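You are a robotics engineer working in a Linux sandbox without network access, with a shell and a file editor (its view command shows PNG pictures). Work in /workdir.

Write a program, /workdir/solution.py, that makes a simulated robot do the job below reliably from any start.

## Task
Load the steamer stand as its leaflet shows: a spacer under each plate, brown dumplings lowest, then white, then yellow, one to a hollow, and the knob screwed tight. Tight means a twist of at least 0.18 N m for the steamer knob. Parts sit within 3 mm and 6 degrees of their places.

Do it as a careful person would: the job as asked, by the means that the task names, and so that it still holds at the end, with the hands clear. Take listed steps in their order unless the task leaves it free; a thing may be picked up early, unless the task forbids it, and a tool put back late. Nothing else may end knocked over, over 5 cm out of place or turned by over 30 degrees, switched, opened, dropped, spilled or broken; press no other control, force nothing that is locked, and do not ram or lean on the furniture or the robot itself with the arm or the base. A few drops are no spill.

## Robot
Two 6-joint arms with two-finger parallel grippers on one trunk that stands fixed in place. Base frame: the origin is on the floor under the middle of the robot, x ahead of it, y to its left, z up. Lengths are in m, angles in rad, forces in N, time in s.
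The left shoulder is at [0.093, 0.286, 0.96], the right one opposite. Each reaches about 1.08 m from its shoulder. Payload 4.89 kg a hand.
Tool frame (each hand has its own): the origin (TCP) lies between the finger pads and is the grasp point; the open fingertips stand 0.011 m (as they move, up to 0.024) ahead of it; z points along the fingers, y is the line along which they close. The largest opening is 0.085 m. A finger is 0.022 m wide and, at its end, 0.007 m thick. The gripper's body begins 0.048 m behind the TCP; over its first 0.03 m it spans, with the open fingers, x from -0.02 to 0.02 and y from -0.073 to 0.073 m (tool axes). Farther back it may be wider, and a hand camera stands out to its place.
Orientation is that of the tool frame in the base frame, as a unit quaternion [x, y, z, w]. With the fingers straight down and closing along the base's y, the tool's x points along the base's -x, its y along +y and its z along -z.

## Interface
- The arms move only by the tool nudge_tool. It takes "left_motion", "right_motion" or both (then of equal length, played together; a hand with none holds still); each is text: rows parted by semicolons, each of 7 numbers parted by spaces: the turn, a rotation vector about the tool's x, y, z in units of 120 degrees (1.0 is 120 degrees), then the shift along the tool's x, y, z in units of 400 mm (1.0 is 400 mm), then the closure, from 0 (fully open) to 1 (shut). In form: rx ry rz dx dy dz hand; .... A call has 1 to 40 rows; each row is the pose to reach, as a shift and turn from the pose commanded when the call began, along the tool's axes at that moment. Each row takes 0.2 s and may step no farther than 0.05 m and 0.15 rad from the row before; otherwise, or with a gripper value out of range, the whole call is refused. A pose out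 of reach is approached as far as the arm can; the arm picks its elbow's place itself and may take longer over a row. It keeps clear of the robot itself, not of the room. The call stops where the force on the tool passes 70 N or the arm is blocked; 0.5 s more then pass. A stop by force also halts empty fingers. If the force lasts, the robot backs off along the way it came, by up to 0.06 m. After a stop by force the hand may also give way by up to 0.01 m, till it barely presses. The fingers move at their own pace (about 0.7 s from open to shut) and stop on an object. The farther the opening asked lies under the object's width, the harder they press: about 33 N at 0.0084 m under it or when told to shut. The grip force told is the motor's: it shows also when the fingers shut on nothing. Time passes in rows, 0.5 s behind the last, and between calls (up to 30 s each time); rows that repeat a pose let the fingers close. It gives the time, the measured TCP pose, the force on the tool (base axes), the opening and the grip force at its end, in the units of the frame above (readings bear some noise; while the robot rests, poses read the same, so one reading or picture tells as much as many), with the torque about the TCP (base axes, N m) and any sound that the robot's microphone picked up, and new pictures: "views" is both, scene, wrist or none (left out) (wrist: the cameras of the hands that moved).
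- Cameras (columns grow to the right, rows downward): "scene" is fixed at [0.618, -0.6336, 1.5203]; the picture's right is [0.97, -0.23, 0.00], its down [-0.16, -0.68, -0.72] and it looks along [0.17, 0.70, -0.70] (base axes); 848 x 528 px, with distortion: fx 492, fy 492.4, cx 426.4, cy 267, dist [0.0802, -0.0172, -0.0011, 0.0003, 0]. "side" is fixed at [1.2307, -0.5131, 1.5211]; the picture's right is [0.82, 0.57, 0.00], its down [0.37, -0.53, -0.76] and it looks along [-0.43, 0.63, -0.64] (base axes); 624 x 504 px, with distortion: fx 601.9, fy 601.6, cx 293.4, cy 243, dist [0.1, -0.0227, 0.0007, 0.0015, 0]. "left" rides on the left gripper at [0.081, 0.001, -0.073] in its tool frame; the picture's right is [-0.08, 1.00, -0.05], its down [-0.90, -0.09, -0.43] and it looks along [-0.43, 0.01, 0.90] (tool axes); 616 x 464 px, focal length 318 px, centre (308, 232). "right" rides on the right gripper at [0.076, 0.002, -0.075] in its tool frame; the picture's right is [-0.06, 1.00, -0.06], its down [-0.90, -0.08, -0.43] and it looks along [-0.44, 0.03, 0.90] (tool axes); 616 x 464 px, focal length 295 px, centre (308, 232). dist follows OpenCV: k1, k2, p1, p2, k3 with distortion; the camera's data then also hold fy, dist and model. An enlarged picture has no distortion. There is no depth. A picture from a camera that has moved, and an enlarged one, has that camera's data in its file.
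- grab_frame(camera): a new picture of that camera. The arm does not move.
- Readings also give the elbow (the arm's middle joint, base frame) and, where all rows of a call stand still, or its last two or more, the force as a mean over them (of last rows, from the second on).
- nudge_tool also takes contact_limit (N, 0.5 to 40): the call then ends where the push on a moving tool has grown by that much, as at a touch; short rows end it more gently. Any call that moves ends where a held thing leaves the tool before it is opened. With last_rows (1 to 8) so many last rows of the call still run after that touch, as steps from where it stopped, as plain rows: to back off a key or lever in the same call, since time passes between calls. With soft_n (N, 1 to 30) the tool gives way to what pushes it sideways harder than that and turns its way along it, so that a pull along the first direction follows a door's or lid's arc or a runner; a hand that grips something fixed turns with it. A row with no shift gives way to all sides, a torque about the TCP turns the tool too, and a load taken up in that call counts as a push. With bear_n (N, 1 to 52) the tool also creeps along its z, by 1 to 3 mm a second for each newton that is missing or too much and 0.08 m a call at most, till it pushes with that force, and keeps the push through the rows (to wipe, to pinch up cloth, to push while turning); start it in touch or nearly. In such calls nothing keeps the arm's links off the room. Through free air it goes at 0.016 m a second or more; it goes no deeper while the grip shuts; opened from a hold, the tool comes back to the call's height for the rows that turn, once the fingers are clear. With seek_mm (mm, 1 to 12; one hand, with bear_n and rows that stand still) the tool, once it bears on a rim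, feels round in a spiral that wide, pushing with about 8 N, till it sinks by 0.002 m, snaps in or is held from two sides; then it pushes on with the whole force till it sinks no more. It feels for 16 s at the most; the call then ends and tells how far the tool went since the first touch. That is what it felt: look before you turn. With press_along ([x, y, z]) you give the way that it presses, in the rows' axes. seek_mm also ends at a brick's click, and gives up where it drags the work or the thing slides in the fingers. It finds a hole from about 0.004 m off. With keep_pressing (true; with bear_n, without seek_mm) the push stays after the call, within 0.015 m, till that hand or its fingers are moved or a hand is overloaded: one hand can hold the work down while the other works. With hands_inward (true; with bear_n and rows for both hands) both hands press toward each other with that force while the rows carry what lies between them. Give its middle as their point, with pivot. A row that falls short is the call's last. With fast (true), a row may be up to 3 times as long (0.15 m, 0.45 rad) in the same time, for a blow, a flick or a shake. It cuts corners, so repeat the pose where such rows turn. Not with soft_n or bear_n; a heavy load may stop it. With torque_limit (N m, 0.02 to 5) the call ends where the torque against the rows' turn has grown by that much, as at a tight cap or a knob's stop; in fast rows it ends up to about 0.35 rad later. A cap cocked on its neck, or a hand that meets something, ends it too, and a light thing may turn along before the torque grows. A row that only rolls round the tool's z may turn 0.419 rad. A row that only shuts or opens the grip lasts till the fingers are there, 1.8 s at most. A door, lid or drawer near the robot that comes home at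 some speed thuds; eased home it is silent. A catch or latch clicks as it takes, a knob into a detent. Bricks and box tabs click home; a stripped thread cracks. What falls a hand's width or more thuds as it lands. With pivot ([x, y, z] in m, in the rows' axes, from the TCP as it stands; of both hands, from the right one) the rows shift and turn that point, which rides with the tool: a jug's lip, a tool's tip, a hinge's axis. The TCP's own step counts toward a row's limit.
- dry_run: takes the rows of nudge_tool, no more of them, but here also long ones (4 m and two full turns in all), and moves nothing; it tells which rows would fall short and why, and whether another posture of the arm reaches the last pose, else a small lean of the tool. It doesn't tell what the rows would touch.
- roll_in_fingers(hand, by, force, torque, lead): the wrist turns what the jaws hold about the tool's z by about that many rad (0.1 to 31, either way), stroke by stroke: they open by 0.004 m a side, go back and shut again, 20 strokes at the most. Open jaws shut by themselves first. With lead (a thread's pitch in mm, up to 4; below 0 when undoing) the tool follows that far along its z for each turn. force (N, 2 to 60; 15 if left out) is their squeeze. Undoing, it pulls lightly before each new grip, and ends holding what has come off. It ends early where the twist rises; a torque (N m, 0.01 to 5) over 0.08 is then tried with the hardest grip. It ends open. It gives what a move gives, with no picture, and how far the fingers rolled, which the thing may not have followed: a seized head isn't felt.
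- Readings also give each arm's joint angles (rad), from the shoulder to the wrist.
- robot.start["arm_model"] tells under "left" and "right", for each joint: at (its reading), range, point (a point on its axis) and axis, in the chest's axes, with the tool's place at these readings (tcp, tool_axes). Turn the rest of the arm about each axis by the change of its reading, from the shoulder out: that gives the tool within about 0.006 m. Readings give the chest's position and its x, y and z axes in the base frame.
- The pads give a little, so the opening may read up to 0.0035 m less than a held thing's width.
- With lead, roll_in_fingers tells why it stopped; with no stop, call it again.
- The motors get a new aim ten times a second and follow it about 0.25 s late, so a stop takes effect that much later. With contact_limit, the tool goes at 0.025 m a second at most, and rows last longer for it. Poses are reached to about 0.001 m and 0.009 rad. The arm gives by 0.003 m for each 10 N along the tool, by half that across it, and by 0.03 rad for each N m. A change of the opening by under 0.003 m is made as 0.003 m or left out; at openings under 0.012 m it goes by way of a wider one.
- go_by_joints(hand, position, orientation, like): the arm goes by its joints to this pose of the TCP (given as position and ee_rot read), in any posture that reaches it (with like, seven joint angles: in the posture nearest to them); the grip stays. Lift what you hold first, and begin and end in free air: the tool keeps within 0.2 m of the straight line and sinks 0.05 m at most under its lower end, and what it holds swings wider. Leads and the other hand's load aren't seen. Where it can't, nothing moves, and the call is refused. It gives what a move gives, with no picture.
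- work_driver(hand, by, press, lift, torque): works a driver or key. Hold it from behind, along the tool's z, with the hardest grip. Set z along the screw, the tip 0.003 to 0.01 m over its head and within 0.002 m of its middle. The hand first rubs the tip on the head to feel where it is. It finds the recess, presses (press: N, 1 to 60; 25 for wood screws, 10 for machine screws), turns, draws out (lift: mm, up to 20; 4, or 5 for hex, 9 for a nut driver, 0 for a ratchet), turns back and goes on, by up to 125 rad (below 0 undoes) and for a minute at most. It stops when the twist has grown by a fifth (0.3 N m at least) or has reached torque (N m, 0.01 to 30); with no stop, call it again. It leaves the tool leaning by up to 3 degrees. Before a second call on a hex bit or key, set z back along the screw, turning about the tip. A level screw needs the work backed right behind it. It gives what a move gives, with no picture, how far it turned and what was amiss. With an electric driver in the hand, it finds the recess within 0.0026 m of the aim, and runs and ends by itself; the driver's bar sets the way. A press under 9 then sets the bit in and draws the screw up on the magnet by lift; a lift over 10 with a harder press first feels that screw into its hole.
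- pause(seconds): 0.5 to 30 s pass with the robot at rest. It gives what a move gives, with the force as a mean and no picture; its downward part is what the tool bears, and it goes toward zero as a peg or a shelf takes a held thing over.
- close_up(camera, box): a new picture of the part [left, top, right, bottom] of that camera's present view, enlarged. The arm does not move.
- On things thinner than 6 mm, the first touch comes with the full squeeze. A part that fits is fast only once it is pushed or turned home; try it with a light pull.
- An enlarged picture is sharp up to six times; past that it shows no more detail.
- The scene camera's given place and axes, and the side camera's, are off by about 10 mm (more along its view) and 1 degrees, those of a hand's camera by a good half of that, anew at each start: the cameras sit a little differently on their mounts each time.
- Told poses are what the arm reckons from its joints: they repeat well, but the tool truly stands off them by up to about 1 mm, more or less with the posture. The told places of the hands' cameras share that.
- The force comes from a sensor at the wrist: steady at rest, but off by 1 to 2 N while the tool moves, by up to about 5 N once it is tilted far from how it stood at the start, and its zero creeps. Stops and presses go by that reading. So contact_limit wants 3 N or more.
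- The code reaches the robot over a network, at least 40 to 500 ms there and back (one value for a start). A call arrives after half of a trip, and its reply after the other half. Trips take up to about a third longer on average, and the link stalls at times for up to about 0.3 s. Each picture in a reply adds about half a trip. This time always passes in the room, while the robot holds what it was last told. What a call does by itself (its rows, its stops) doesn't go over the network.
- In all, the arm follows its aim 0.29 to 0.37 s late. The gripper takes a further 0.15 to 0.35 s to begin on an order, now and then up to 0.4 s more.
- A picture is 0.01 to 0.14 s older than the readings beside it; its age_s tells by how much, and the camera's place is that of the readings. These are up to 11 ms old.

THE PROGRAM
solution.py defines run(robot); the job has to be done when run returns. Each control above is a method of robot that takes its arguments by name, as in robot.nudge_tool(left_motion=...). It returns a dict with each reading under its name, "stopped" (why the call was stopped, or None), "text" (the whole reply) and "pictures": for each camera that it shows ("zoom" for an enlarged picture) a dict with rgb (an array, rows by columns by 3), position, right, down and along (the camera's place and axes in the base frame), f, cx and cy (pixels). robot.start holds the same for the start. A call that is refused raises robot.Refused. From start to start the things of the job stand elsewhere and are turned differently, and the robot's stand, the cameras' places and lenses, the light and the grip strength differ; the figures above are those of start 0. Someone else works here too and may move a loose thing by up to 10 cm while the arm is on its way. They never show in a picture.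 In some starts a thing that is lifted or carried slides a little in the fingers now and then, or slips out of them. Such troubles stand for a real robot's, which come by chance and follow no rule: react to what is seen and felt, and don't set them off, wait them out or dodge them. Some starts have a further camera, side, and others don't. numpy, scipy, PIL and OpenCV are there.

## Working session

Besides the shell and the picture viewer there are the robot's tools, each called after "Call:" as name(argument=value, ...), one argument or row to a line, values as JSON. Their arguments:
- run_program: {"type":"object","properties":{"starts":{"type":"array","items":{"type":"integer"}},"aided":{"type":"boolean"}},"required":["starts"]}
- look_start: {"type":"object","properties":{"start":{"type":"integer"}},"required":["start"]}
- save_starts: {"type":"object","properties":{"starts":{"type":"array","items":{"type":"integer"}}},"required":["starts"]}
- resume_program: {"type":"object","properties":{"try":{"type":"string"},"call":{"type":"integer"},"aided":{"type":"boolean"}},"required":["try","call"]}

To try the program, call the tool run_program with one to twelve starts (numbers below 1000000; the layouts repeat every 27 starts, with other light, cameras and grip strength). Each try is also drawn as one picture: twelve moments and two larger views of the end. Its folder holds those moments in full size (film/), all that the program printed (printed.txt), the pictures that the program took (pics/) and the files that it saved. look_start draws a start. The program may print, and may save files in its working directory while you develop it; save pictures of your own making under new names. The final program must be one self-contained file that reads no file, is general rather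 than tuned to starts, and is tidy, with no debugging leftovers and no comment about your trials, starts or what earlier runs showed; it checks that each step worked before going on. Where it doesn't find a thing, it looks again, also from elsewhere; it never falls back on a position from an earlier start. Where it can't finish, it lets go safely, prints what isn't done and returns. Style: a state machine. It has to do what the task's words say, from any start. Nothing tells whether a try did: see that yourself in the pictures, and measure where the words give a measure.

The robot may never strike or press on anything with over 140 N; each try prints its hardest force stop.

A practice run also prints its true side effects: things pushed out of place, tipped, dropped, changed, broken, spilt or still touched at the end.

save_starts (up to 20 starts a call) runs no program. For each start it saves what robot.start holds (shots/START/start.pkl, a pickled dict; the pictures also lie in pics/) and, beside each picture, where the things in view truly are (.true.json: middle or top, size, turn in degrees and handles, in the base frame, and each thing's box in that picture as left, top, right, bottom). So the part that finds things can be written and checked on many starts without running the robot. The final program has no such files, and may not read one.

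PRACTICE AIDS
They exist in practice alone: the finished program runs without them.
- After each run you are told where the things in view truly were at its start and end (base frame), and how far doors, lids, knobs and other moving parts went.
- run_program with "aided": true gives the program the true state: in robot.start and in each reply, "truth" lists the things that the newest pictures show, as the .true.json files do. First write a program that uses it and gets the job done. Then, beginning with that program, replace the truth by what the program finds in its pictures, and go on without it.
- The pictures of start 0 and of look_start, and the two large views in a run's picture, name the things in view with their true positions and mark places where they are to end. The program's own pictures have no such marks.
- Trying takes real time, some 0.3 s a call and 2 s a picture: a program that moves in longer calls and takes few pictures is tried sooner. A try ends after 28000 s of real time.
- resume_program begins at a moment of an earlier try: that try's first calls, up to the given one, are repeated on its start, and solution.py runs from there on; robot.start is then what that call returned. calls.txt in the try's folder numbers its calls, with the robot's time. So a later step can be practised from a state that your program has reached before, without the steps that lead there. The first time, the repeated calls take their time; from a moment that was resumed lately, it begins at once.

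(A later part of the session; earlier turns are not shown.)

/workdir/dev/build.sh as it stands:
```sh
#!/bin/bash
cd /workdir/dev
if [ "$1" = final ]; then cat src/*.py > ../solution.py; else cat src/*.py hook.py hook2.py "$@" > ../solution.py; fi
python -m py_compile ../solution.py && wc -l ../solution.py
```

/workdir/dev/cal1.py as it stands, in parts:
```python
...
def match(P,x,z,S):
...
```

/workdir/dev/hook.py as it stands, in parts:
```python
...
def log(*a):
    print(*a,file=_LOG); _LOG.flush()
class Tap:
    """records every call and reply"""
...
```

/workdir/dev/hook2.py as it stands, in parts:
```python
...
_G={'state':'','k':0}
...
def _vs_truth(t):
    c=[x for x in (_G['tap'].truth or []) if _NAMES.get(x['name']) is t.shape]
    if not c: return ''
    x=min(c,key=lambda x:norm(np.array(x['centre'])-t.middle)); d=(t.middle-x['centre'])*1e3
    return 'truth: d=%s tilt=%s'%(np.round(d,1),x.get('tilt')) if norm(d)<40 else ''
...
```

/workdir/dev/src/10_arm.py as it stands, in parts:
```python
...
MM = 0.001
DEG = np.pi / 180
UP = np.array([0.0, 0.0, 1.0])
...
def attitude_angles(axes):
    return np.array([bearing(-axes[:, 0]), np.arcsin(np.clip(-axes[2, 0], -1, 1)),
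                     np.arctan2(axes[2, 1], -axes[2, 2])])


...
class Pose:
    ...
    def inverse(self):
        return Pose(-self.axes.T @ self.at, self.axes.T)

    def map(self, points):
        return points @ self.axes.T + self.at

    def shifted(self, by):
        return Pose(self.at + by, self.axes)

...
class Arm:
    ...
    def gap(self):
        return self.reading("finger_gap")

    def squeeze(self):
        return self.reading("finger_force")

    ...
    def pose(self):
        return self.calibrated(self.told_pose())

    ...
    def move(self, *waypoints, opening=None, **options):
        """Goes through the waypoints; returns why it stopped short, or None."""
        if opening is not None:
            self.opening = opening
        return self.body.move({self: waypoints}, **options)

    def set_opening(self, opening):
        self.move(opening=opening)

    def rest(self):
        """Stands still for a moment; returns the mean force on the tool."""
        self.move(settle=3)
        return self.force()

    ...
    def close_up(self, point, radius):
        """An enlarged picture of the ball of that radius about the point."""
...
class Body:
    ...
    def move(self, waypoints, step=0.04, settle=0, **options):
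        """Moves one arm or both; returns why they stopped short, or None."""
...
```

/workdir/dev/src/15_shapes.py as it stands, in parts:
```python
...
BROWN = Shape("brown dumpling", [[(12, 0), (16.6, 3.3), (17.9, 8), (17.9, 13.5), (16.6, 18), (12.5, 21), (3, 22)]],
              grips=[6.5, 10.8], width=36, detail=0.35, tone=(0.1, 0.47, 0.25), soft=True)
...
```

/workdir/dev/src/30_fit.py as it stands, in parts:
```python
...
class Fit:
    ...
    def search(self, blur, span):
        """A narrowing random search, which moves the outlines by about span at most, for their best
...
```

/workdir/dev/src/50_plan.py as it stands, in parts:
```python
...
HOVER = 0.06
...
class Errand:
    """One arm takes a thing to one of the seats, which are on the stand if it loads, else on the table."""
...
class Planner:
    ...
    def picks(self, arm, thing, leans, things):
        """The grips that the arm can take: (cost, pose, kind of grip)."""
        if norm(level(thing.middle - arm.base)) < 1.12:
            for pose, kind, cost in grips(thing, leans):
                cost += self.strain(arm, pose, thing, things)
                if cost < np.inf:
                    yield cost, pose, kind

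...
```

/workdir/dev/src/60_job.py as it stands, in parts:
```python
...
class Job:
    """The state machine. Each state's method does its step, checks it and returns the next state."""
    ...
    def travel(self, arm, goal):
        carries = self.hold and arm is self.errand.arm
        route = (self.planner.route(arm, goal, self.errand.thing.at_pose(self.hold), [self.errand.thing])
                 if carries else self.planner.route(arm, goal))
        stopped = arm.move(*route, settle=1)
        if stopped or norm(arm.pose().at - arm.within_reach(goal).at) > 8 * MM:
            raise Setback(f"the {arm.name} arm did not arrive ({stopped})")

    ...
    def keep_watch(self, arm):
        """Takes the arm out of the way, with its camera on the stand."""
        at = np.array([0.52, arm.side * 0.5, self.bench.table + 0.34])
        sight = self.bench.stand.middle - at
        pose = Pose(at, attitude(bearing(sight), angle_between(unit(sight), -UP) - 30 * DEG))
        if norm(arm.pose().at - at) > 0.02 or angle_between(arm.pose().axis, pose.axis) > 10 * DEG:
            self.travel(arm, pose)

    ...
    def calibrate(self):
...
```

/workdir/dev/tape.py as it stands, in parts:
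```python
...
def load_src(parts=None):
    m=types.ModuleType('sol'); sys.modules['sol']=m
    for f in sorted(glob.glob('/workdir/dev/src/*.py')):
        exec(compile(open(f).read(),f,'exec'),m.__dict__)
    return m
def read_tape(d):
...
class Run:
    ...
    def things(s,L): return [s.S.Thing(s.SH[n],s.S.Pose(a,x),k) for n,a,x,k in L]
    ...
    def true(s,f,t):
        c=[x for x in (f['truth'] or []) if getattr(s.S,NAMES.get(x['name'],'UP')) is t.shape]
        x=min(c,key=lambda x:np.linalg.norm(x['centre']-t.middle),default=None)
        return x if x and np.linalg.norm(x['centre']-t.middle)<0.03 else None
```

```bash
cd /workdir/dev && grep -n "def take_stock\|def follow_stand\|def thread\|def check_stand\|def holds\|def take_in" src/*.py && sed -n '/def survey(self, overview)/,/def chart/p' src/40_over.py && ./build.sh && ls ../runs | tail -3
```

```text
src/40_over.py:127:    def take_stock(self, pictures):
src/40_over.py:136:    def follow_stand(self, pictures):
src/60_job.py:94:    def holds(self):
src/60_job.py:116:    def check_stand(self):
src/60_job.py:210:    def thread(self):
    def survey(self, overview):
        """Finds the things that are still to be loaded."""
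        self.grid, self.loose = overview.grid, []
        bare, leaf = overview.surfaces()
        for shape in (PLATE, *DUMPLINGS, SPACER, KNOB):
            self.chart(bare, leaf)
            self.find_loose(overview, shape)
        self.chart(bare, leaf)

    def chart(self, bare, leaf):
1613 ../solution.py
011_start17
011_start24
011_start7
```

Call:
run_program(
  starts=[15,17,24,7,1,2],
  aided=true,
)

```text
start 15: the program ran to its end; ended at 583 s after 360 calls; force stops 0; side effects: none; picture: runs/012_start15/film.png
truly, at the start (base frame, m): steamer stand middle [0.934, 0.034, 0.842], turned 108.0 degrees; spacer tube middle [0.644, -0.183, 0.76], turned -10.0 degrees; steamer plate middle [0.741, 0.174, 0.763], turned -31.0 degrees; jaggery dumpling middle [0.779, -0.21, 0.763], turned -62.0 degrees; jaggery dumpling middle [0.871, -0.368, 0.763], turned 148.0 degrees; jaggery dumpling middle [0.852, -0.187, 0.763], turned 93.0 degrees; jaggery dumpling middle [0.805, -0.307, 0.763], turned 9.0 degrees; spacer tube middle [0.887, -0.081, 0.76], turned 153.0 degrees; steamer plate middle [0.718, 0.354, 0.763], turned -43.0 degrees; rice dumpling middle [0.922, -0.141, 0.768], turned -36.0 degrees; rice dumpling middle [0.856, -0.25, 0.768], turned -28.0 degrees; rice dumpling middle [0.785, -0.26, 0.768], turned -24.0 degrees; rice dumpling middle [0.803, -0.353, 0.768], turned -105.0 degrees; spacer tube middle [1.092, -0.262, 0.76], turned -27.0 degrees; steamer plate middle [0.878, 0.275, 0.763], turned -28.0 degrees; saffron dumpling middle [0.864, -0.307, 0.77], turned -19.0 degrees
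truly, at the end (base frame, m): steamer stand middle [0.8, -0.03, 0.842], turned 106.0 degrees; spacer tube middle [0.801, -0.03, 0.772], turned 3.0 degrees; steamer plate middle [0.801, -0.03, 0.852], turned -68.0 degrees; jaggery dumpling middle [0.841, -0.019, 0.797], turned 133.0 degrees; jaggery dumpling middle [0.812, -0.071, 0.797], turned -76.0 degrees; jaggery dumpling middle [0.76, -0.042, 0.797], turned 63.0 degrees; jaggery dumpling middle [0.79, 0.011, 0.797], turned 85.0 degrees; spacer tube middle [0.887, -0.081, 0.76], turned 153.0 degrees; steamer plate middle [0.801, -0.03, 0.798], turned -75.0 degrees; rice dumpling middle [0.922, -0.141, 0.768], turned -36.0 degrees; rice dumpling middle [0.84, -0.015, 0.855], turned -6.0 degrees; rice dumpling middle [0.816, -0.07, 0.855], turned -49.0 degrees; rice dumpling middle [0.761, -0.046, 0.855], turned -111.0 degrees; spacer tube middle [0.8, -0.03, 0.825], turned -8.0 degrees; steamer plate middle [0.878, 0.275, 0.763], turned -28.0 degrees; saffron dumpling middle [0.864, -0.307, 0.77], turned -19.0 degrees
inspect: the white dumpling is not seen in its place
inspect: the white dumpling is not seen in its place
inspect: the white dumpling is not seen in its place
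left to load: 9

start 17: the program ran to its end; ended at 1080 s after 576 calls; force stops 0; side effects: ds jaggery0 broken; picture: runs/012_start17/film.png
truly, at the start (base frame, m): steamer stand middle [0.853, 0.047, 0.852], turned -168.0 degrees; spacer tube middle [0.674, -0.265, 0.763], turned -105.0 degrees; steamer plate middle [0.719, 0.25, 0.766], turned -54.0 degrees; jaggery dumpling middle [0.805, -0.122, 0.765], turned -112.0 degrees; jaggery dumpling middle [0.774, -0.313, 0.766], turned -29.0 degrees; jaggery dumpling middle [0.841, -0.254, 0.765], turned 51.0 degrees; jaggery dumpling middle [0.908, -0.276, 0.765], turned 177.0 degrees; spacer tube middle [0.98, -0.061, 0.763], turned -9.0 degrees; steamer plate middle [0.715, 0.444, 0.766], turned -44.0 degrees; rice dumpling middle [0.853, -0.109, 0.77], turned 57.0 degrees; rice dumpling middle [0.881, -0.317, 0.77], turned 149.0 degrees; rice dumpling middle [0.775, -0.246, 0.77], turned 0.0 degrees; rice dumpling middle [0.9, -0.17, 0.77], turned 91.0 degrees; spacer tube middle [0.672, -0.176, 0.763], turned -17.0 degrees; steamer plate middle [0.908, 0.339, 0.766], turned -27.0 degrees; saffron dumpling middle [0.781, -0.188, 0.773], turned -70.0 degrees
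truly, at the end (base frame, m): steamer stand middle [0.754, 0.044, 0.852], turned -173.0 degrees; steamer plate middle [0.754, 0.045, 0.863], turned -88.0 degrees; jaggery dumpling middle [0.801, 0.046, 0.804], turned -80.0 degrees; jaggery dumpling middle [0.752, 0.092, 0.804], turned -70.0 degrees; jaggery dumpling middle [0.757, -0.003, 0.804], turned 6.0 degrees; jaggery dumpling middle [0.708, 0.042, 0.804], turned 179.0 degrees; spacer tube middle [0.754, 0.045, 0.892], turned -11.0 degrees; steamer plate middle [0.754, 0.044, 0.805], turned -88.0 degrees; rice dumpling middle [0.752, 0.09, 0.867], turned 0.0 degrees; rice dumpling middle [0.755, -0.002, 0.867], turned -163.0 degrees; rice dumpling middle [0.708, 0.043, 0.867], turned 16.0 degrees; rice dumpling middle [0.802, 0.046, 0.867], turned 62.0 degrees; spacer tube middle [0.754, 0.044, 0.834], turned -12.0 degrees; steamer plate middle [0.754, 0.044, 0.921], turned -95.0 degrees; saffron dumpling middle [0.708, 0.048, 0.928], turned -30.0 degrees; saffron dumpling middle [0.801, 0.041, 0.928], turned 115.0 degrees
grasp: the brown dumpling is not in the fingers
approach: the yellow dumpling is not where it was
left to load: 0

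start 24: the program ran to its end; ended at 404 s after 239 calls; force stops 0; side effects: ds jaggery2 broken; ds jaggery3 is still touched; picture: runs/012_start24/film.png
truly, at the start (base frame, m): steamer stand middle [0.857, -0.073, 0.829], turned 170.0 degrees; spacer tube middle [0.741, -0.046, 0.747], turned 175.0 degrees; steamer plate middle [0.699, 0.138, 0.75], turned -59.0 degrees; jaggery dumpling middle [0.883, -0.397, 0.75], turned -36.0 degrees; jaggery dumpling middle [0.858, -0.26, 0.75], turned -1.0 degrees; jaggery dumpling middle [0.912, -0.254, 0.75], turned 52.0 degrees; jaggery dumpling middle [0.922, -0.2, 0.75], turned -113.0 degrees; spacer tube middle [0.695, -0.246, 0.747], turned 77.0 degrees; steamer plate middle [0.699, 0.404, 0.75], turned 5.0 degrees; rice dumpling middle [0.977, -0.245, 0.754], turned 95.0 degrees; rice dumpling middle [0.987, -0.397, 0.754], turned 17.0 degrees; rice dumpling middle [0.937, -0.304, 0.754], turned -98.0 degrees; rice dumpling middle [0.936, -0.367, 0.754], turned 79.0 degrees; spacer tube middle [1.01, -0.456, 0.747], turned 158.0 degrees; steamer plate middle [0.957, 0.241, 0.75], turned 144.0 degrees; saffron dumpling middle [0.979, -0.176, 0.757], turned 138.0 degrees
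truly, at the end (base frame, m): steamer stand middle [0.726, -0.15, 0.829], turned 172.0 degrees; spacer tube middle [0.726, -0.15, 0.759], turned 162.0 degrees; steamer plate middle [0.699, 0.138, 0.75], turned -59.0 degrees; jaggery dumpling middle [0.883, -0.397, 0.75], turned -36.0 degrees; jaggery dumpling middle [0.697, -0.181, 0.784], turned -1.0 degrees; jaggery dumpling middle [0.692, -0.121, 0.787], turned 143.0 degrees; jaggery dumpling middle [0.525, -0.492, 1.058], turned -23.0 degrees; spacer tube middle [0.695, -0.246, 0.747], turned 77.0 degrees; steamer plate middle [0.726, -0.15, 0.785], turned -45.0 degrees; rice dumpling middle [0.977, -0.245, 0.754], turned 95.0 degrees; rice dumpling middle [0.987, -0.397, 0.754], turned 17.0 degrees; rice dumpling middle [0.937, -0.304, 0.754], turned -98.0 degrees; rice dumpling middle [0.936, -0.367, 0.754], turned 79.0 degrees; spacer tube middle [1.01, -0.456, 0.747], turned 158.0 degrees; steamer plate middle [0.957, 0.241, 0.75], turned 144.0 degrees; saffron dumpling middle [0.979, -0.176, 0.757], turned 138.0 degrees
grasp: the brown dumpling is not in the fingers
inspect: the brown dumpling is not seen in its place
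lower: the brown dumpling did not go down (stopped in row 7 (right hand): the force on the tool changed by as much as was asked
left to load: 16

start 7: the program ran to its end; ended at 279 s after 136 calls; force stops 0; side effects: ds spacer0 is still touched; picture: runs/012_start7/film.png
truly, at the start (base frame, m): steamer stand middle [0.961, 0.091, 0.831], turned -47.0 degrees; spacer tube middle [0.611, -0.089, 0.751], turned 47.0 degrees; steamer plate middle [0.744, 0.241, 0.754], turned -40.0 degrees; jaggery dumpling middle [0.878, -0.236, 0.754], turned -32.0 degrees; jaggery dumpling middle [0.754, -0.144, 0.754], turned 70.0 degrees; jaggery dumpling middle [0.832, -0.199, 0.754], turned -62.0 degrees; jaggery dumpling middle [0.741, -0.255, 0.754], turned -141.0 degrees; spacer tube middle [0.829, 0.073, 0.751], turned 173.0 degrees; steamer plate middle [0.723, 0.454, 0.754], turned -59.0 degrees; rice dumpling middle [0.877, -0.104, 0.758], turned 63.0 degrees; rice dumpling middle [0.808, -0.146, 0.758], turned -125.0 degrees; rice dumpling middle [0.832, -0.076, 0.758], turned 24.0 degrees; rice dumpling middle [0.87, -0.293, 0.758], turned -9.0 degrees; spacer tube middle [0.626, -0.186, 0.751], turned 95.0 degrees; steamer plate middle [0.915, 0.365, 0.754], turned -65.0 degrees; saffron dumpling middle [0.773, -0.07, 0.761], turned 37.0 degrees
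truly, at the end (base frame, m): steamer stand middle [0.733, 0.073, 0.831], turned -44.0 degrees; spacer tube middle [0.522, -0.491, 1.057], turned 93.0 degrees; steamer plate middle [0.744, 0.241, 0.754], turned -40.0 degrees; jaggery dumpling middle [0.878, -0.236, 0.754], turned -32.0 degrees; jaggery dumpling middle [0.754, -0.144, 0.754], turned 70.0 degrees; jaggery dumpling middle [0.832, -0.199, 0.754], turned -62.0 degrees; jaggery dumpling middle [0.741, -0.255, 0.754], turned -141.0 degrees; spacer tube middle [0.829, 0.073, 0.751], turned 173.0 degrees; steamer plate middle [0.723, 0.454, 0.754], turned -59.0 degrees; rice dumpling middle [0.877, -0.104, 0.758], turned 63.0 degrees; rice dumpling middle [0.808, -0.146, 0.758], turned -125.0 degrees; rice dumpling middle [0.832, -0.076, 0.758], turned 24.0 degrees; rice dumpling middle [0.87, -0.293, 0.758], turned -9.0 degrees; spacer tube middle [0.733, 0.073, 0.762], turned 106.0 degrees; steamer plate middle [0.915, 0.365, 0.754], turned -65.0 degrees; saffron dumpling middle [0.773, -0.07, 0.761], turned 37.0 degrees
inspect: the spacer is not seen in its place
lower: the spacer did not go down (stopped in row 32 (right hand): the force on the tool changed by as much as was asked
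left to load: 19

start 1: the program ran to its end; ended at 420 s after 232 calls; force stops 0; side effects: ds jaggery3 broken; ds jaggery0 was dropped, not set down; picture: runs/012_start1/film.png
truly, at the start (base frame, m): steamer stand middle [0.964, 0.037, 0.844], turned -7.0 degrees; spacer tube middle [0.595, -0.229, 0.755], turned 95.0 degrees; steamer plate middle [0.743, 0.146, 0.758], turned -50.0 degrees; jaggery dumpling middle [0.742, -0.163, 0.758], turned -100.0 degrees; jaggery dumpling middle [0.855, -0.25, 0.758], turned 99.0 degrees; jaggery dumpling middle [0.739, -0.288, 0.758], turned 77.0 degrees; jaggery dumpling middle [0.716, -0.349, 0.758], turned -77.0 degrees; spacer tube middle [0.618, -0.061, 0.755], turned 126.0 degrees; steamer plate middle [0.759, 0.33, 0.758], turned -50.0 degrees; rice dumpling middle [0.811, -0.186, 0.763], turned -98.0 degrees; rice dumpling middle [0.862, -0.197, 0.763], turned -76.0 degrees; rice dumpling middle [0.842, -0.309, 0.763], turned 158.0 degrees; rice dumpling middle [0.785, -0.38, 0.763], turned -127.0 degrees; spacer tube middle [0.704, -0.027, 0.755], turned -171.0 degrees; steamer plate middle [1.015, 0.297, 0.758], turned 61.0 degrees; saffron dumpling middle [0.8, -0.254, 0.765], turned -109.0 degrees
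truly, at the end (base frame, m): steamer stand middle [0.891, -0.51, 0.844], turned -37.0 degrees; spacer tube middle [0.892, -0.51, 0.768], turned 64.0 degrees; steamer plate middle [0.891, -0.511, 0.797], turned -89.0 degrees; jaggery dumpling middle [0.833, -0.262, 0.765], turned -81.0 degrees; jaggery dumpling middle [0.862, -0.244, 0.758], turned 93.0 degrees; jaggery dumpling middle [0.844, -0.511, 0.796], turned 76.0 degrees; jaggery dumpling middle [0.891, -0.464, 0.796], turned -62.0 degrees; spacer tube middle [0.618, -0.061, 0.755], turned 126.0 degrees; steamer plate middle [0.759, 0.33, 0.758], turned -50.0 degrees; rice dumpling middle [0.811, -0.186, 0.763], turned -98.0 degrees; rice dumpling middle [0.862, -0.197, 0.763], turned -76.0 degrees; rice dumpling middle [0.852, -0.334, 0.763], turned -145.0 degrees; rice dumpling middle [0.785, -0.38, 0.763], turned -127.0 degrees; spacer tube middle [0.704, -0.027, 0.755], turned -171.0 degrees; steamer plate middle [1.015, 0.297, 0.758], turned 61.0 degrees; saffron dumpling middle [0.798, -0.249, 0.765], turned -110.0 degrees
carry: the right arm did not arrive (stopped in row 12 (right hand): the held thing left the tool
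approach: the brown dumpling is not where it was
approach: the brown dumpling is not where it was
left to load: 16

start 2: the program ran to its end; ended at 582 s after 374 calls; force stops 0; side effects: ds spacer2 is still touched; picture: runs/012_start2/film.png
truly, at the start (base frame, m): steamer stand middle [0.848, 0.023, 0.828], turned 90.0 degrees; spacer tube middle [0.913, -0.114, 0.745], turned -155.0 degrees; steamer plate middle [0.681, 0.131, 0.748], turned 175.0 degrees; jaggery dumpling middle [0.765, -0.184, 0.748], turned 115.0 degrees; jaggery dumpling middle [0.879, -0.186, 0.748], turned -33.0 degrees; jaggery dumpling middle [0.751, -0.378, 0.748], turned 113.0 degrees; jaggery dumpling middle [0.823, -0.213, 0.748], turned 80.0 degrees; spacer tube middle [0.66, -0.388, 0.745], turned -146.0 degrees; steamer plate middle [0.719, 0.38, 0.748], turned -69.0 degrees; rice dumpling middle [0.763, -0.325, 0.753], turned 14.0 degrees; rice dumpling middle [0.821, -0.264, 0.753], turned 158.0 degrees; rice dumpling middle [0.828, -0.311, 0.753], turned -8.0 degrees; rice dumpling middle [0.817, -0.386, 0.753], turned -128.0 degrees; spacer tube middle [0.958, -0.304, 0.745], turned 123.0 degrees; steamer plate middle [0.879, 0.269, 0.748], turned -51.0 degrees; saffron dumpling middle [0.778, -0.243, 0.755], turned 175.0 degrees
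truly, at the end (base frame, m): steamer stand middle [0.786, 0.001, 0.828], turned 89.0 degrees; spacer tube middle [0.786, 0.001, 0.811], turned -134.0 degrees; steamer plate middle [0.786, 0.001, 0.838], turned 178.0 degrees; jaggery dumpling middle [0.744, 0.002, 0.783], turned 143.0 degrees; jaggery dumpling middle [0.83, -0.001, 0.783], turned 54.0 degrees; jaggery dumpling middle [0.789, 0.044, 0.783], turned 33.0 degrees; jaggery dumpling middle [0.786, -0.042, 0.783], turned 78.0 degrees; spacer tube middle [0.786, 0.001, 0.757], turned -116.0 degrees; steamer plate middle [0.787, 0.001, 0.784], turned -92.0 degrees; rice dumpling middle [0.784, -0.042, 0.842], turned 57.0 degrees; rice dumpling middle [0.829, 0.0, 0.842], turned 171.0 degrees; rice dumpling middle [0.743, 0.002, 0.842], turned 50.0 degrees; rice dumpling middle [0.789, 0.044, 0.842], turned -175.0 degrees; spacer tube middle [0.524, -0.494, 1.051], turned 177.0 degrees; steamer plate middle [0.879, 0.269, 0.748], turned -51.0 degrees; saffron dumpling middle [0.778, -0.243, 0.755], turned 175.0 degrees
thread: the spacer does not go on the rod
left to load: 7
```

```bash
cd /workdir/dev; cat > sq.py <<'EOF'
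import sys,re
from tape import *
for d in sorted(glob.glob('/workdir/runs/'+sys.argv[1])):
    T={n:(name,kw,r) for n,name,kw,r in read_tape(d)}; L=open(d+'/log.txt').read().split('\n'); b=pickle.load(open(sorted(glob.glob(d+'/bench*'))[0],'rb')); print(d[-8:],'scale %.3f'%b['scale'])
    for i,l in enumerate(L):
        m=re.match(r'   (left|right) (\w+)',l)
        if m: h,s=m.groups()
        if l.startswith('GRASP') and s in sys.argv[2]:
            n=int(l.split('#')[1].split()[0]); e=next(int(x.split('#')[1].split()[0]) for x in L[i:] if x.startswith(('RELEASE','RECOVER')))
            w={'brown':36,'white':34,'yellow':35.2}[s]*b['scale']
            print('  ',s[0],n,' '.join('%.1f:%.1f'%(w-T[k][2][h+'_finger_gap']*1e3,T[k][2][h+'_finger_force']) for k in range(n+1,e+1) if h+'_finger_gap' in T[k][2] and w-T[k][2][h+'_finger_gap']*1e3>-2))
EOF
python sq.py '012_start17' brownwhiteyellow;  python sq.py '012_start24' brown; python sq.py '012_start1' brown; python sq.py '012_start2' brown
```

```text
_start17 scale 1.076
   b 101 10.7:13.1 5.4:0.1
   b 145 5.1:0.6 7.9:2.6 7.9:3.2 7.9:3.2 7.9:3.4 7.9:2.9
   b 166 4.3:2.5 4.3:1.9 4.8:1.6 4.8:2.3 4.8:1.9
   b 187 4.8:2.2 4.8:2.3 4.8:2.5 4.8:2.1 4.8:2.5
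   b 208 4.8:2.2 4.8:2.0 4.8:1.7 4.8:2.4 4.8:2.0
   w 278 4.1:3.0 4.1:2.8 4.1:3.2 4.1:2.7 4.1:2.5
   w 298 4.1:3.1 4.1:3.6 4.1:3.3 4.1:3.3 4.1:3.0
   w 318 4.7:3.3 4.7:3.3 4.7:3.0 4.7:3.3 4.7:3.2
   w 339 4.1:2.7 4.1:2.9 4.1:2.3 4.1:2.4 4.1:2.9
   y 404 4.0:4.1 4.0:3.7 4.0:4.0 4.0:3.4
   y 424 4.3:4.0 4.3:4.5 4.3:4.5 4.3:4.2 4.3:4.3
   y 448 4.3:3.7 4.3:3.9 4.3:3.6 4.3:3.3 4.3:3.6
   y 508 4.0:4.0 4.0:4.2 4.0:4.3 4.0:3.9 4.0:4.1
_start24 scale 0.986
   b 100 4.7:3.6 4.7:3.3 4.7:3.2 4.7:3.1 4.7:3.0
   b 121 3.1:0.0 -0.9:0.1 8.3:0.1
   b 169 4.3:3.6 4.3:3.5 4.3:2.6 4.3:3.7
   b 225 5.9:4.7 5.9:4.2 5.9:4.7 5.9:4.1
2_start1 scale 1.068
   b 105 5.1:2.4 5.1:1.7 5.1:2.7 5.1:2.2
   b 125 5.4:0.1 -1.0:0.0 8.5:1.6 8.5:2.1 8.5:2.4
   b 146 5.1:2.3 5.1:2.0 5.8:0.1
2_start2 scale 0.994
   b 108 4.7:2.5 4.7:2.4 4.7:2.0 4.7:2.3
   b 128 5.0:2.8 5.0:1.9 5.0:2.6 5.0:2.0
   b 148 1.4:0.2 7.5:5.0 7.5:5.1 7.5:5.5 7.5:5.1 7.5:5.1
   b 170 5.0:1.8 7.8:5.4 7.8:5.0 7.8:4.7 7.8:4.9 7.8:5.1
```

```bash
cd /workdir/runs; sed -n '/ knob \[/,$p' 012_start17/log.txt | cut -c1-420; cd ../dev; python - <<'EOF'
from tape import *
T=read_tape('/workdir/runs/012_start17')
for n,name,kw,r in T[-40:]:
    if name=='roll_in_fingers' or 'contact_limit' in kw:
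        h=kw.get('hand') or [k for k in kw if 'motion' in k][0].split('_')[0]
        print(n,name,r['time_s'],r[h+'_position'],r[h+'_ee_rot'],r[h+'_ft_force'],r[h+'_ft_torque'],r[h+'_finger_gap'],r['stopped'], [k for k in r if not k.startswith(('left','right'))])
        if name[0]=='r': print('    ',[x for x in r['text'].split('\n') if not x.startswith(('left_','right_','chest','time'))])
EOF
```

```text
   left knob [1.022 0.088 0.769] att [-40.  28.   0.] aside [0.665 0.195 0.749] cpu 0.2
APPROACH  #525 t=833.5
  fit276 knob q=0.78 at [1.0224 0.0873 0.7693] moved [ 0.4 -0.4  0. ] tilt 0.0 
GRASP  #529 t=847.3
  fit277 knob q=0.83 at [1.0225 0.0873 0.7692] moved [ 0.1 -0.1 -0.1] tilt 0.0 
  fit278 knob q=0.85 at [1.022  0.0871 0.7939] moved [-0.1 -0.2  0.1] tilt 0.8 
  fit279 knob q=0.85 at [1.022  0.0871 0.7939] moved [-0.2 -0.2  0.1] tilt 0.8 
   gap 34.4 squeeze 38.5 force [-0.5  2.1  0.8] att [-39.8  27.8  -0.1]
CARRY  #535 t=854.0
  fit280 knob q=0.85 at [0.665  0.1958 0.8146] moved [-0.4 -0.1 -0. ] tilt 0.2 
  fit281 knob q=0.85 at [0.665  0.1957 0.8146] moved [-0.5 -0.1 -0. ] tilt 0.2 
   gap 34.4 squeeze 38.7 force [-1.1  2.3 -0.2] att [-8.6 28.5  0.2]
LOWER  #538 t=859.6
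   gap 34.4 squeeze 39.4 force [-1.4  2.4  0.2] att [-8.6 28.5  0.2]
RELEASE  #539 t=862.7
INSPECT  #541 t=865.6
PLAN  #541 t=865.6
   left knob [0.665 0.195 0.769] att [-8.  0.  0.] load cpu 0.1
APPROACH  #541 t=865.6
  fit282 knob q=0.73 at [0.6654 0.1959 0.7693] moved [0.5 0.9 0. ] tilt 0.0 
GRASP  #544 t=869.2
  fit283 knob q=0.74 at [0.6658 0.196  0.769 ] moved [ 0.4  0.1 -0.2] tilt 0.0 
  fit284 knob q=0.81 at [0.6655 0.196  0.794 ] moved [-0.3 -0.  -0.1] tilt 0.0 
  fit285 knob q=0.81 at [0.6655 0.1961 0.7939] moved [-0.4 -0.  -0.1] tilt 0.0 
   gap 34.4 squeeze 38.5 force [ 0.   1.1 -0.1] att [-8.4  0.3 -0. ]
CARRY  #550 t=876.2
  fit286 knob q=0.80 at [0.7541 0.0448 0.9826] moved [0.3 0.2 0. ] tilt 0.0 
  fit287 knob q=0.80 at [0.7541 0.0447 0.9826] moved [0.3 0.2 0. ] tilt 0.0 
  fit288 stand+18 q=0.58 at [0.7537 0.0446 0.852 ] moved [0.4 0.  0. ] tilt 0.0 truth: d=[-1.3  0.6 -0. ] tilt=0
   gap 34.4 squeeze 39.1 force [0.1 0.  0.9] att [-23.5   0.6   0.3]
THREAD  #555 t=880.6
   #556 nudge_tool t=885.3: stopped in row 9 (left hand): the force on the tool changed by as much as was asked
SCREW  #556 t=885.3
   #557 roll_in_fingers t=954.1: fingers rolled: 18.326 | strokes: 7
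   #560 roll_in_fingers t=1019.8: fingers rolled: 15.708 | strokes: 6
   #563 roll_in_fingers t=1044.7: fingers rolled: 1.414 | strokes: 3 | stopped: the twist at the wrist rose to the torque asked for
   #566 roll_in_fingers t=1057.8: fingers rolled: 0.0 | strokes: 2 | stopped: the twist at the wrist rose to the torque asked for
   #569 roll_in_fingers t=1071.4: fingers rolled: 0.0 | strokes: 2 | stopped: the twist at the wrist rose to the torque asked for
RELEASE  #571 t=1071.4
INSPECT  #573 t=1074.8
  fit289 knob q=0.75 at [0.7545 0.0443 0.9569] moved [ 0.5 -0.3  0. ] tilt 0.0 
PLAN  #575 t=1074.8
   left knob [0.754 0.045 0.957] att [-8.  0.  0.] load cpu 0.0
WITHDRAW  #575 t=1074.8
539 nudge_tool 862.7 [0.6584, 0.1965, 0.7958] [0.073, 0.966, -0.015, 0.247] [-1.4, 2.4, 0.2] [-0.35, -0.16, -0.12] 0.0344 None ['stopped', 'text', 'time_s', 'chest position', 'chest axes', 'truth', 'pictures']
545 nudge_tool 872.6 [0.6651, 0.1954, 0.7923] [0.077, 0.997, 0.002, 0.004] [0.1, -0.2, 0.7] [0.01, 0.03, 0.02] 0.0428 None ['stopped', 'text', 'time_s', 'chest position', 'chest axes', 'truth', 'pictures']
556 nudge_tool 885.3 [0.7548, 0.0434, 0.9879] [0.205, 0.979, 0.003, 0.006] [4.1, -1.2, 0.6] [-0.01, 0.16, 0.01] 0.0344 stopped in row 9 (left hand): the force on the tool changed by as much as was asked; the commanded pose now lies on the row's line, as far along as the tool got ['stopped', 'text', 'time_s', 'chest position', 'chest axes', 'stopped in row 9 (left hand)', 'truth', 'pictures']
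557 roll_in_fingers 954.1 [0.7552, 0.044, 0.9848] [0.999, 0.048, 0.006, 0.001] [0.7, 0.5, 1.2] [-0.08, 0.1, 0.0] 0.0507 None ['stopped', 'text', 'time_s', 'chest position', 'chest axes', 'fingers rolled', 'strokes', 'truth', 'pictures']
     ['fingers rolled: 18.326', 'strokes: 7']
560 roll_in_fingers 1019.8 [0.7545, 0.0434, 0.9819] [0.999, 0.051, 0.004, -0.002] [-0.4, 0.2, 0.6] [-0.05, -0.04, -0.01] 0.0507 None ['stopped', 'text', 'time_s', 'chest position', 'chest axes', 'fingers rolled', 'strokes', 'truth', 'pictures']
     ['fingers rolled: 15.708', 'strokes: 6']
563 roll_in_fingers 1044.7 [0.7546, 0.0435, 0.9822] [0.725, 0.688, -0.001, 0.004] [0.0, 0.7, 0.4] [-0.1, 0.01, 0.0] 0.0507 the twist at the wrist rose to the torque asked for ['stopped', 'text', 'time_s', 'chest position', 'chest axes', 'fingers rolled', 'strokes', 'truth', 'pictures']
     ['fingers rolled: 1.414', 'strokes: 3', 'stopped: the twist at the wrist rose to the torque asked for']
566 roll_in_fingers 1057.8 [0.7546, 0.0434, 0.9826] [0.726, 0.688, -0.001, 0.004] [0.4, 0.2, 0.6] [-0.03, 0.07, -0.01] 0.0507 the twist at the wrist rose to the torque asked for ['stopped', 'text', 'time_s', 'chest position', 'chest axes', 'fingers rolled', 'strokes', 'truth', 'pictures']
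     ['fingers rolled: 0.0', 'strokes: 2', 'stopped: the twist at the wrist rose to the torque asked for']
569 roll_in_fingers 1071.4 [0.7545, 0.0434, 0.9829] [0.726, 0.688, -0.001, 0.004] [0.3, -0.1, 0.1] [0.01, 0.05, 0.0] 0.0507 the twist at the wrist rose to the torque asked for ['stopped', 'text', 'time_s', 'chest position', 'chest axes', 'fingers rolled', 'strokes', 'truth', 'pictures']
     ['fingers rolled: 0.0', 'strokes: 2', 'stopped: the twist at the wrist rose to the torque asked for']
```

View /workdir/runs/012_start17/film.png

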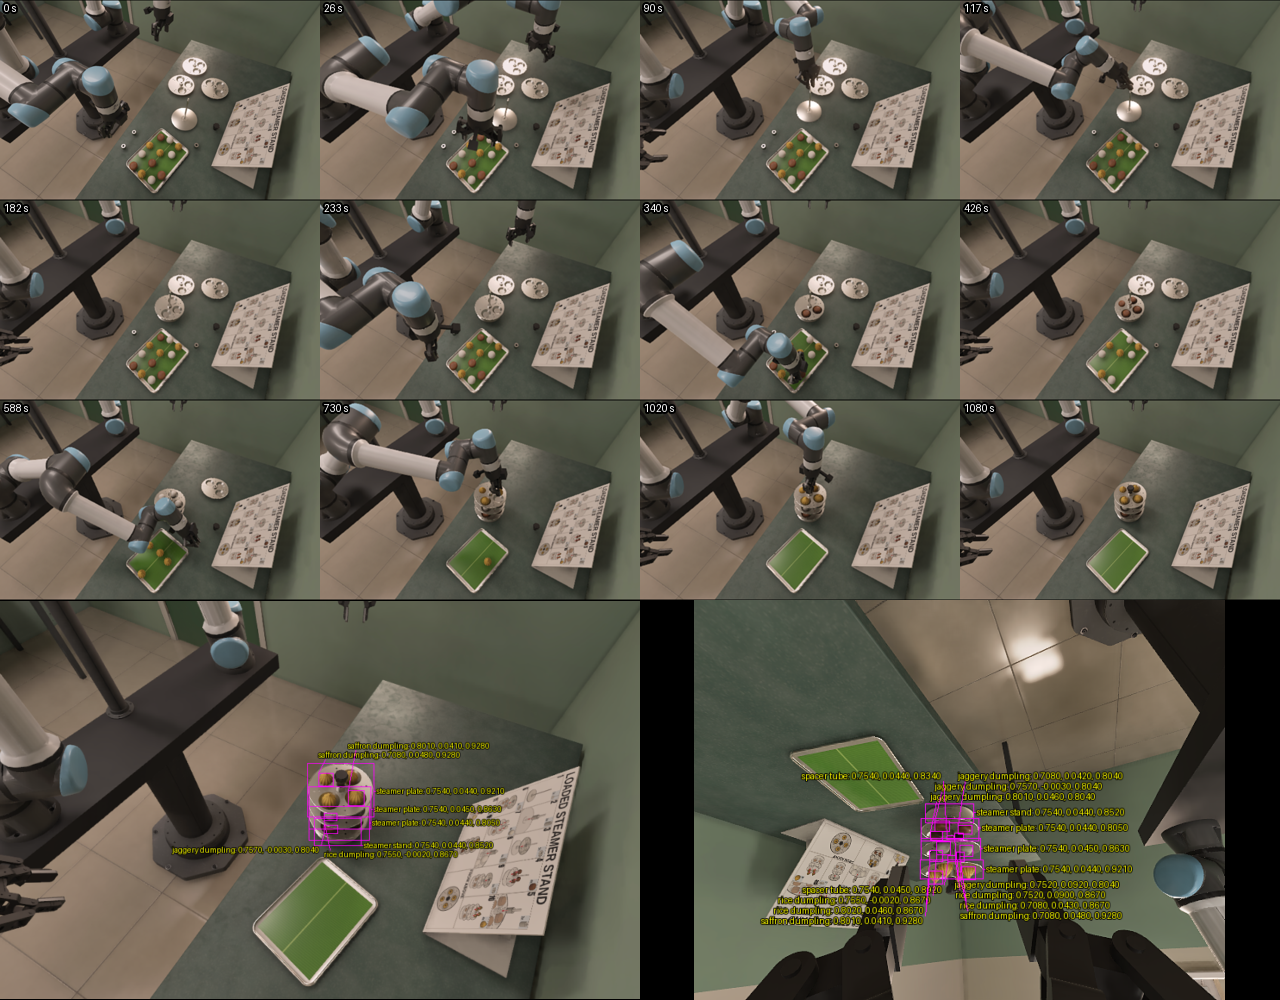

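```bash
cd /workdir/dev; cat > sq2.py <<'EOF'
import sys,re
from tape import *
S=load_src()
for d in sorted(sum((glob.glob('/workdir/runs/'+p) for p in sys.argv[2:]),[])):
    R=Run(S,d); T={n:(name,kw,r) for n,name,kw,r in R.T}; L=open(d+'/log.txt').read().split('\n'); k_=R.b['scale']; print(d[-11:],'scale %.3f'%k_)
    for i,l in enumerate(L):
        m=re.match(r'   (left|right) (\w+)',l)
        if m: h,s=m.groups()
        if l.startswith('GRASP') and s in sys.argv[1]:
            n=int(l.split('#')[1].split()[0]); e=next(int(x.split('#')[1].split()[0]) for x in L[i:] if x.startswith(('CARRY','RECOVER')))
            w={'brown':36,'white':34,'yellow':35.2}[s]*k_
            f=R.fits[int(re.search(r'fit(\d+)',next(x for x in L[i:] if ' fit' in x)).group(1))]; t=R.things(f['out'])[0]; x=R.true(f,t)
            ks=[k for k in range(n+1,e+1) if h+'_finger_gap' in T[k][2]]; op=[k for k in ks if w-T[k][2][h+'_finger_gap']*1e3<-5][-1]
            if not x: continue
            R.body.readings=T[op][2]; a=getattr(R.body,h); P=a.pose(); ang=S.attitude_angles(P.axes)/S.DEG; rel=P.inverse().map(np.array(x['centre']))*1e3
            print('  ',s[0],n,'spin %4.0f lean %3.0f'%((x['yaw']-ang[0])%180,ang[1]),'rel',np.round(rel,1),'size',np.round(np.array(x['size'])*1e3/k_,1),' '.join('%.1f:%.1f%s'%(w-T[k][2][h+'_finger_gap']*1e3,T[k][2][h+'_finger_force'],'!'*bool(T[k][2]['stopped'])) for k in ks if k>op))
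EOF
python sq2.py brown '011_start15' '011_start7' '012_start*'
```

```text
011_start15 scale 0.981
   b 96 spin   93 lean   8 rel [ 0.3 -0.4 21.5] size [36.7 36.7 22.4] 2.8:1.5 2.8:1.1
   b 114 spin   43 lean   8 rel [-0.4  0.5 20.9] size [36.7 36.7 22.4] 2.8:1.8 3.5:1.6
   b 133 spin  114 lean   8 rel [-0.2  0.2 22.3] size [36.7 36.7 22.4] 3.5:2.7 3.5:1.9
   b 151 spin  163 lean   8 rel [-0.1 -0.1 21.7] size [36.7 36.7 22.4] 2.8:1.2 3.5:0.1!
/011_start7 scale 0.964
   b 95 spin  133 lean   8 rel [ 0.3  0.1 21.1] size [36.3 36.3 21.8] 3.1:1.4 3.1:1.0
   b 114 spin  148 lean   8 rel [ 1.4  0.1 20.3] size [36.3 36.3 21.8] 3.5:1.9 3.5:1.2
   b 133 spin   39 lean  -8 rel [-1.1 -0.3 21.1] size [36.3 36.3 21.8] 3.1:1.1 3.5:0.8
   b 152 spin  100 lean  -8 rel [-0.8  0.2 20.5] size [36.3 36.3 21.8] 3.1:0.1! 3.1:0.0
/012_start1 scale 1.068
   b 105 spin  122 lean   8 rel [ 0.1 -0.2 20.8] size [36.5 36.5 22.5] 5.1:2.4 5.1:1.7
   b 125 spin   88 lean -16 rel [-3.2 -0.4 21.8] size [36.5 36.5 22.5] 5.4:0.1! -1.0:0.0! 8.5:1.6
   b 146 spin   65 lean   0 rel [-0.2 -0.  18.5] size [36.5 36.5 22.5] 5.1:2.3 5.1:2.0
012_start15 scale 0.982
   b 106 spin   93 lean   8 rel [ 0.5 -0.1 20.8] size [36.7 36.7 22.4] 4.2:2.8 4.2:2.7
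   b 126 spin   43 lean   8 rel [-0.2  0.5 21.3] size [36.7 36.7 22.4] 3.8:4.6! 4.5:2.4
   b 146 spin  114 lean   8 rel [-0.2  1.  21.4] size [36.7 36.7 22.4] 4.9:3.3 4.9:2.8
   b 166 spin  163 lean   8 rel [-0.1 -0.4 21.8] size [36.7 36.7 22.4] 4.5:2.6 4.5:2.3
012_start17 scale 1.076
   b 101 spin   53 lean   0 rel [-0.6  0.1 19.3] size [36.2 36.2 22.3] 10.7:13.1 5.4:0.1!
   b 145 spin   53 lean   0 rel [ 0.6  1.  17.2] size [36.2 36.2 22.3] 5.1:0.6 7.9:2.6 7.9:3.2
   b 166 spin   51 lean   0 rel [ 0.3  0.  19.4] size [36.2 36.2 22.3] 4.3:2.5 4.3:1.9
   b 187 spin  162 lean  16 rel [ 2.3 -0.3 20.9] size [36.2 36.2 22.3] 4.8:2.2 4.8:2.3
   b 208 spin  151 lean   8 rel [ 0.7 -0.7 20.6] size [36.2 36.2 22.3] 4.8:2.2! 4.8:2.0
/012_start2 scale 0.994
   b 108 spin   35 lean   8 rel [ 0.7 -0.8 20.8] size [36.2 36.2 22.1] 4.7:2.5 4.7:2.4
   b 128 spin  100 lean   8 rel [ 0.5  0.8 19.9] size [36.2 36.2 22.1] 5.0:2.8! 5.0:1.9
   b 148 spin   83 lean   8 rel [ 1.   0.1 20.6] size [36.2 36.2 22.1] 1.4:0.2! 7.5:5.0 7.5:5.1
   b 170 spin  102 lean   8 rel [ 0.7 -0.  20.7] size [36.2 36.2 22.1] 5.0:1.8 7.8:5.4 7.8:5.0
012_start24 scale 0.986
   b 100 spin  179 lean   8 rel [ 1.3 -0.5 20.3] size [36.5 36.5 22.3] 4.7:3.6 4.7:3.3
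   b 121 spin  112 lean   8 rel [ 1.4  0.7 20.2] size [36.5 36.5 22.3] 3.1:0.0! -0.9:0.1! 8.3:0.1
   b 169 spin  154 lean   8 rel [ 4.3 -0.2 16.1] size [36.5 36.5 22.3] 4.3:3.6 4.3:3.5
   b 225 spin   97 lean   8 rel [-0.4 -0.2 20.5] size [36.5 36.5 22.3] 5.9:4.7 5.9:4.2
/012_start7 scale 0.964
```

```bash
cd /workdir/dev; ls ../runs/011_start15 | grep -v "^f[0-9]"; cat ../runs/011_start15/printed.txt; grep -n "^#\? *12[5-9]\b" ../runs/012_start1/calls.txt | cut -c1-250; python - <<'EOF'
from tape import *
T=read_tape('/workdir/runs/012_start1')
for n,name,kw,r in T[126:133]:
    if 'right_position' in r: print(n,r['time_s'],r['right_position'],r['right_ft_force'],r['right_ft_torque'],r['right_finger_gap'],r['right_finger_force'],r['stopped'],kw['right_motion'][-9:])
EOF
grep -n -A8 "GRASP  #125" ../runs/012_start1/log.txt | cut -c1-150;  grep -n -A6 "GRASP  #101" ../runs/012_start17/log.txt | cut -c1-150
```

```text
bench0033.pkl
calls.txt
film
film.png
fits.pkl
log.txt
pics
printed.txt
solution.py
tape.pkl
carry: the left arm did not arrive (stopped in row 6 (left hand): the held thing left the tool; the commanded pose is now the measured one)
left to load: 6
125:125 219.8 s close_up
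126:126 223.3 s nudge_tool
127:127 223.5 s close_up
128:128 224.8 s nudge_tool
129:129 226.7 s nudge_tool
126 223.3 [0.7199, -0.3477, 0.7788] [0.1, 0.5, 0.3] [-0.06, 0.01, 0.04] 0.0479 0.0 None  0.431179
128 224.8 [0.7187, -0.348, 0.7798] [0.1, 0.3, 0.0] [-0.03, 0.02, 0.03] 0.0479 0.0 None  0.431179
129 226.7 [0.7191, -0.3483, 0.7792] [0.4, 0.3, -0.1] [-0.03, 0.06, 0.03] 0.0331 0.1 stopped in row 2 (right hand): the held thing left the tool; the commanded pose is now the measured one  0.613104
130 228.3 [0.7192, -0.3483, 0.7796] [0.3, 0.3, -0.1] [-0.03, 0.06, 0.03] 0.0395 0.0 stopped in row 2 (right hand): the held thing left the tool; the commanded pose is now the measured one  0.649489
131 229.9 [0.7193, -0.3482, 0.805] [-0.2, 0.2, -0.4] [-0.01, -0.01, 0.01] 0.03 1.6 None  0.649489
118:GRASP  #125 t=219.7
119-  fit66 brown  q=0.89 at [ 0.7161 -0.3489  0.7599] moved [-0.4 -0.3  1.1] tilt 0.0 truth: d=[0.1 0.1 1.9] tilt=0
120-   #129 nudge_tool t=226.7: stopped in row 2 (right hand): the held thing left the tool
121-   #130 nudge_tool t=228.3: stopped in row 2 (right hand): the held thing left the tool
122-  fit67 brown  q=0.76 at [ 0.7163 -0.3479  0.7835] moved [-0.3  0.9 -1.5] tilt 0.1 truth: d=[0.3 1.1 0.5] tilt=0
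123-  fit68 brown  q=0.80 at [ 0.7163 -0.3476  0.7834] moved [-0.3  1.1 -1.6] tilt 0.6 truth: d=[0.3 1.4 0.4] tilt=0
124-   gap 30.0 squeeze 1.6 force [-0.2  0.2 -0.4] att [ 15.  -16.1  -0. ]
125-CARRY  #133 t=229.9
126-  fit69 brown  q=0.68 at [ 0.8911 -0.4633  0.8445] moved [-0.   0.5 -1.9] tilt 0.2 truth: d=[0.1 0.7 0.5] tilt=0
91:GRASP  #101 t=189.0
92-  fit52 brown  q=0.91 at [ 0.8046 -0.1221  0.7667] moved [-0.5 -0.3  1.2] tilt 0.0 truth: d=[-0.4 -0.1  1.7] tilt=0
93-   #106 nudge_tool t=197.0: stopped in row 2 (right hand): the held thing left the tool
94-  !! Setback('the brown dumpling is not in the fingers')
95-RECOVER  #106 t=197.0
96-SURVEY  #108 t=203.8
97-  fit53 stand+2 q=0.61 at [0.7544 0.0446 0.8519] moved [-0.5  0.2  0. ] tilt 0.2 truth: d=[-0.6  0.6 -0.1] tilt=0
```

```bash
cd /workdir/dev; cat > x1.py <<'EOF'

def run(robot):
    _G['tap']=Tap(robot); _G['fits']=open('fits.pkl','wb'); J=Job(_G['tap']); J.calibrate(); B=J.bench; arm=J.body.right; J.keep_watch(J.body.left)
    out=open('x.txt','w')
    for t in [t for t in B.loose if t.shape is BROWN]:
        BROWN.grips=np.array([2.0])*MM
        P=sorted(J.planner.picks(arm,t,np.array([0,8,-8])*DEG,B.things([t])),key=lambda p:p[0])
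        if not P: continue
        _,pick,kind=P[0]; print('lean',round(kind[0]/DEG),file=out)
        J.errand=Errand(arm,t,pick,[],False); J.travel(arm,pick.shifted(HOVER*UP)); arm.set_opening(t.width+0.01)
        for dz,mode in [(0,'slow'),(0,'fast'),(2.5,'slow'),(2.5,'fast'),(5,'slow'),(5,'fast'),(7,'slow')]:
            arm.move(pick.shifted(dz*MM*UP),step=0.01,settle=1); R=[]
            for o in ([2,-1.5,-5] if mode=='slow' else [-5])+[-5]*3:
                s=arm.move(opening=t.width+o*MM); R.append('%.1f:%.1f%s'%((t.width-arm.gap())*1e3,arm.squeeze(),'!'*bool(s)))
            f=arm.rest(); p=arm.close_up(t.middle,0.035); tr=_vs_truth(t)
            arm.set_opening(t.width+0.01)
            print('  ',dz,mode,' '.join(R),'Fz %.1f'%(f-arm.rest())[2],tr,p.n,file=out); out.flush()
        arm.move(pick.shifted(HOVER*UP))
EOF
./build.sh x1.py
```

```text
1631 ../solution.py
```

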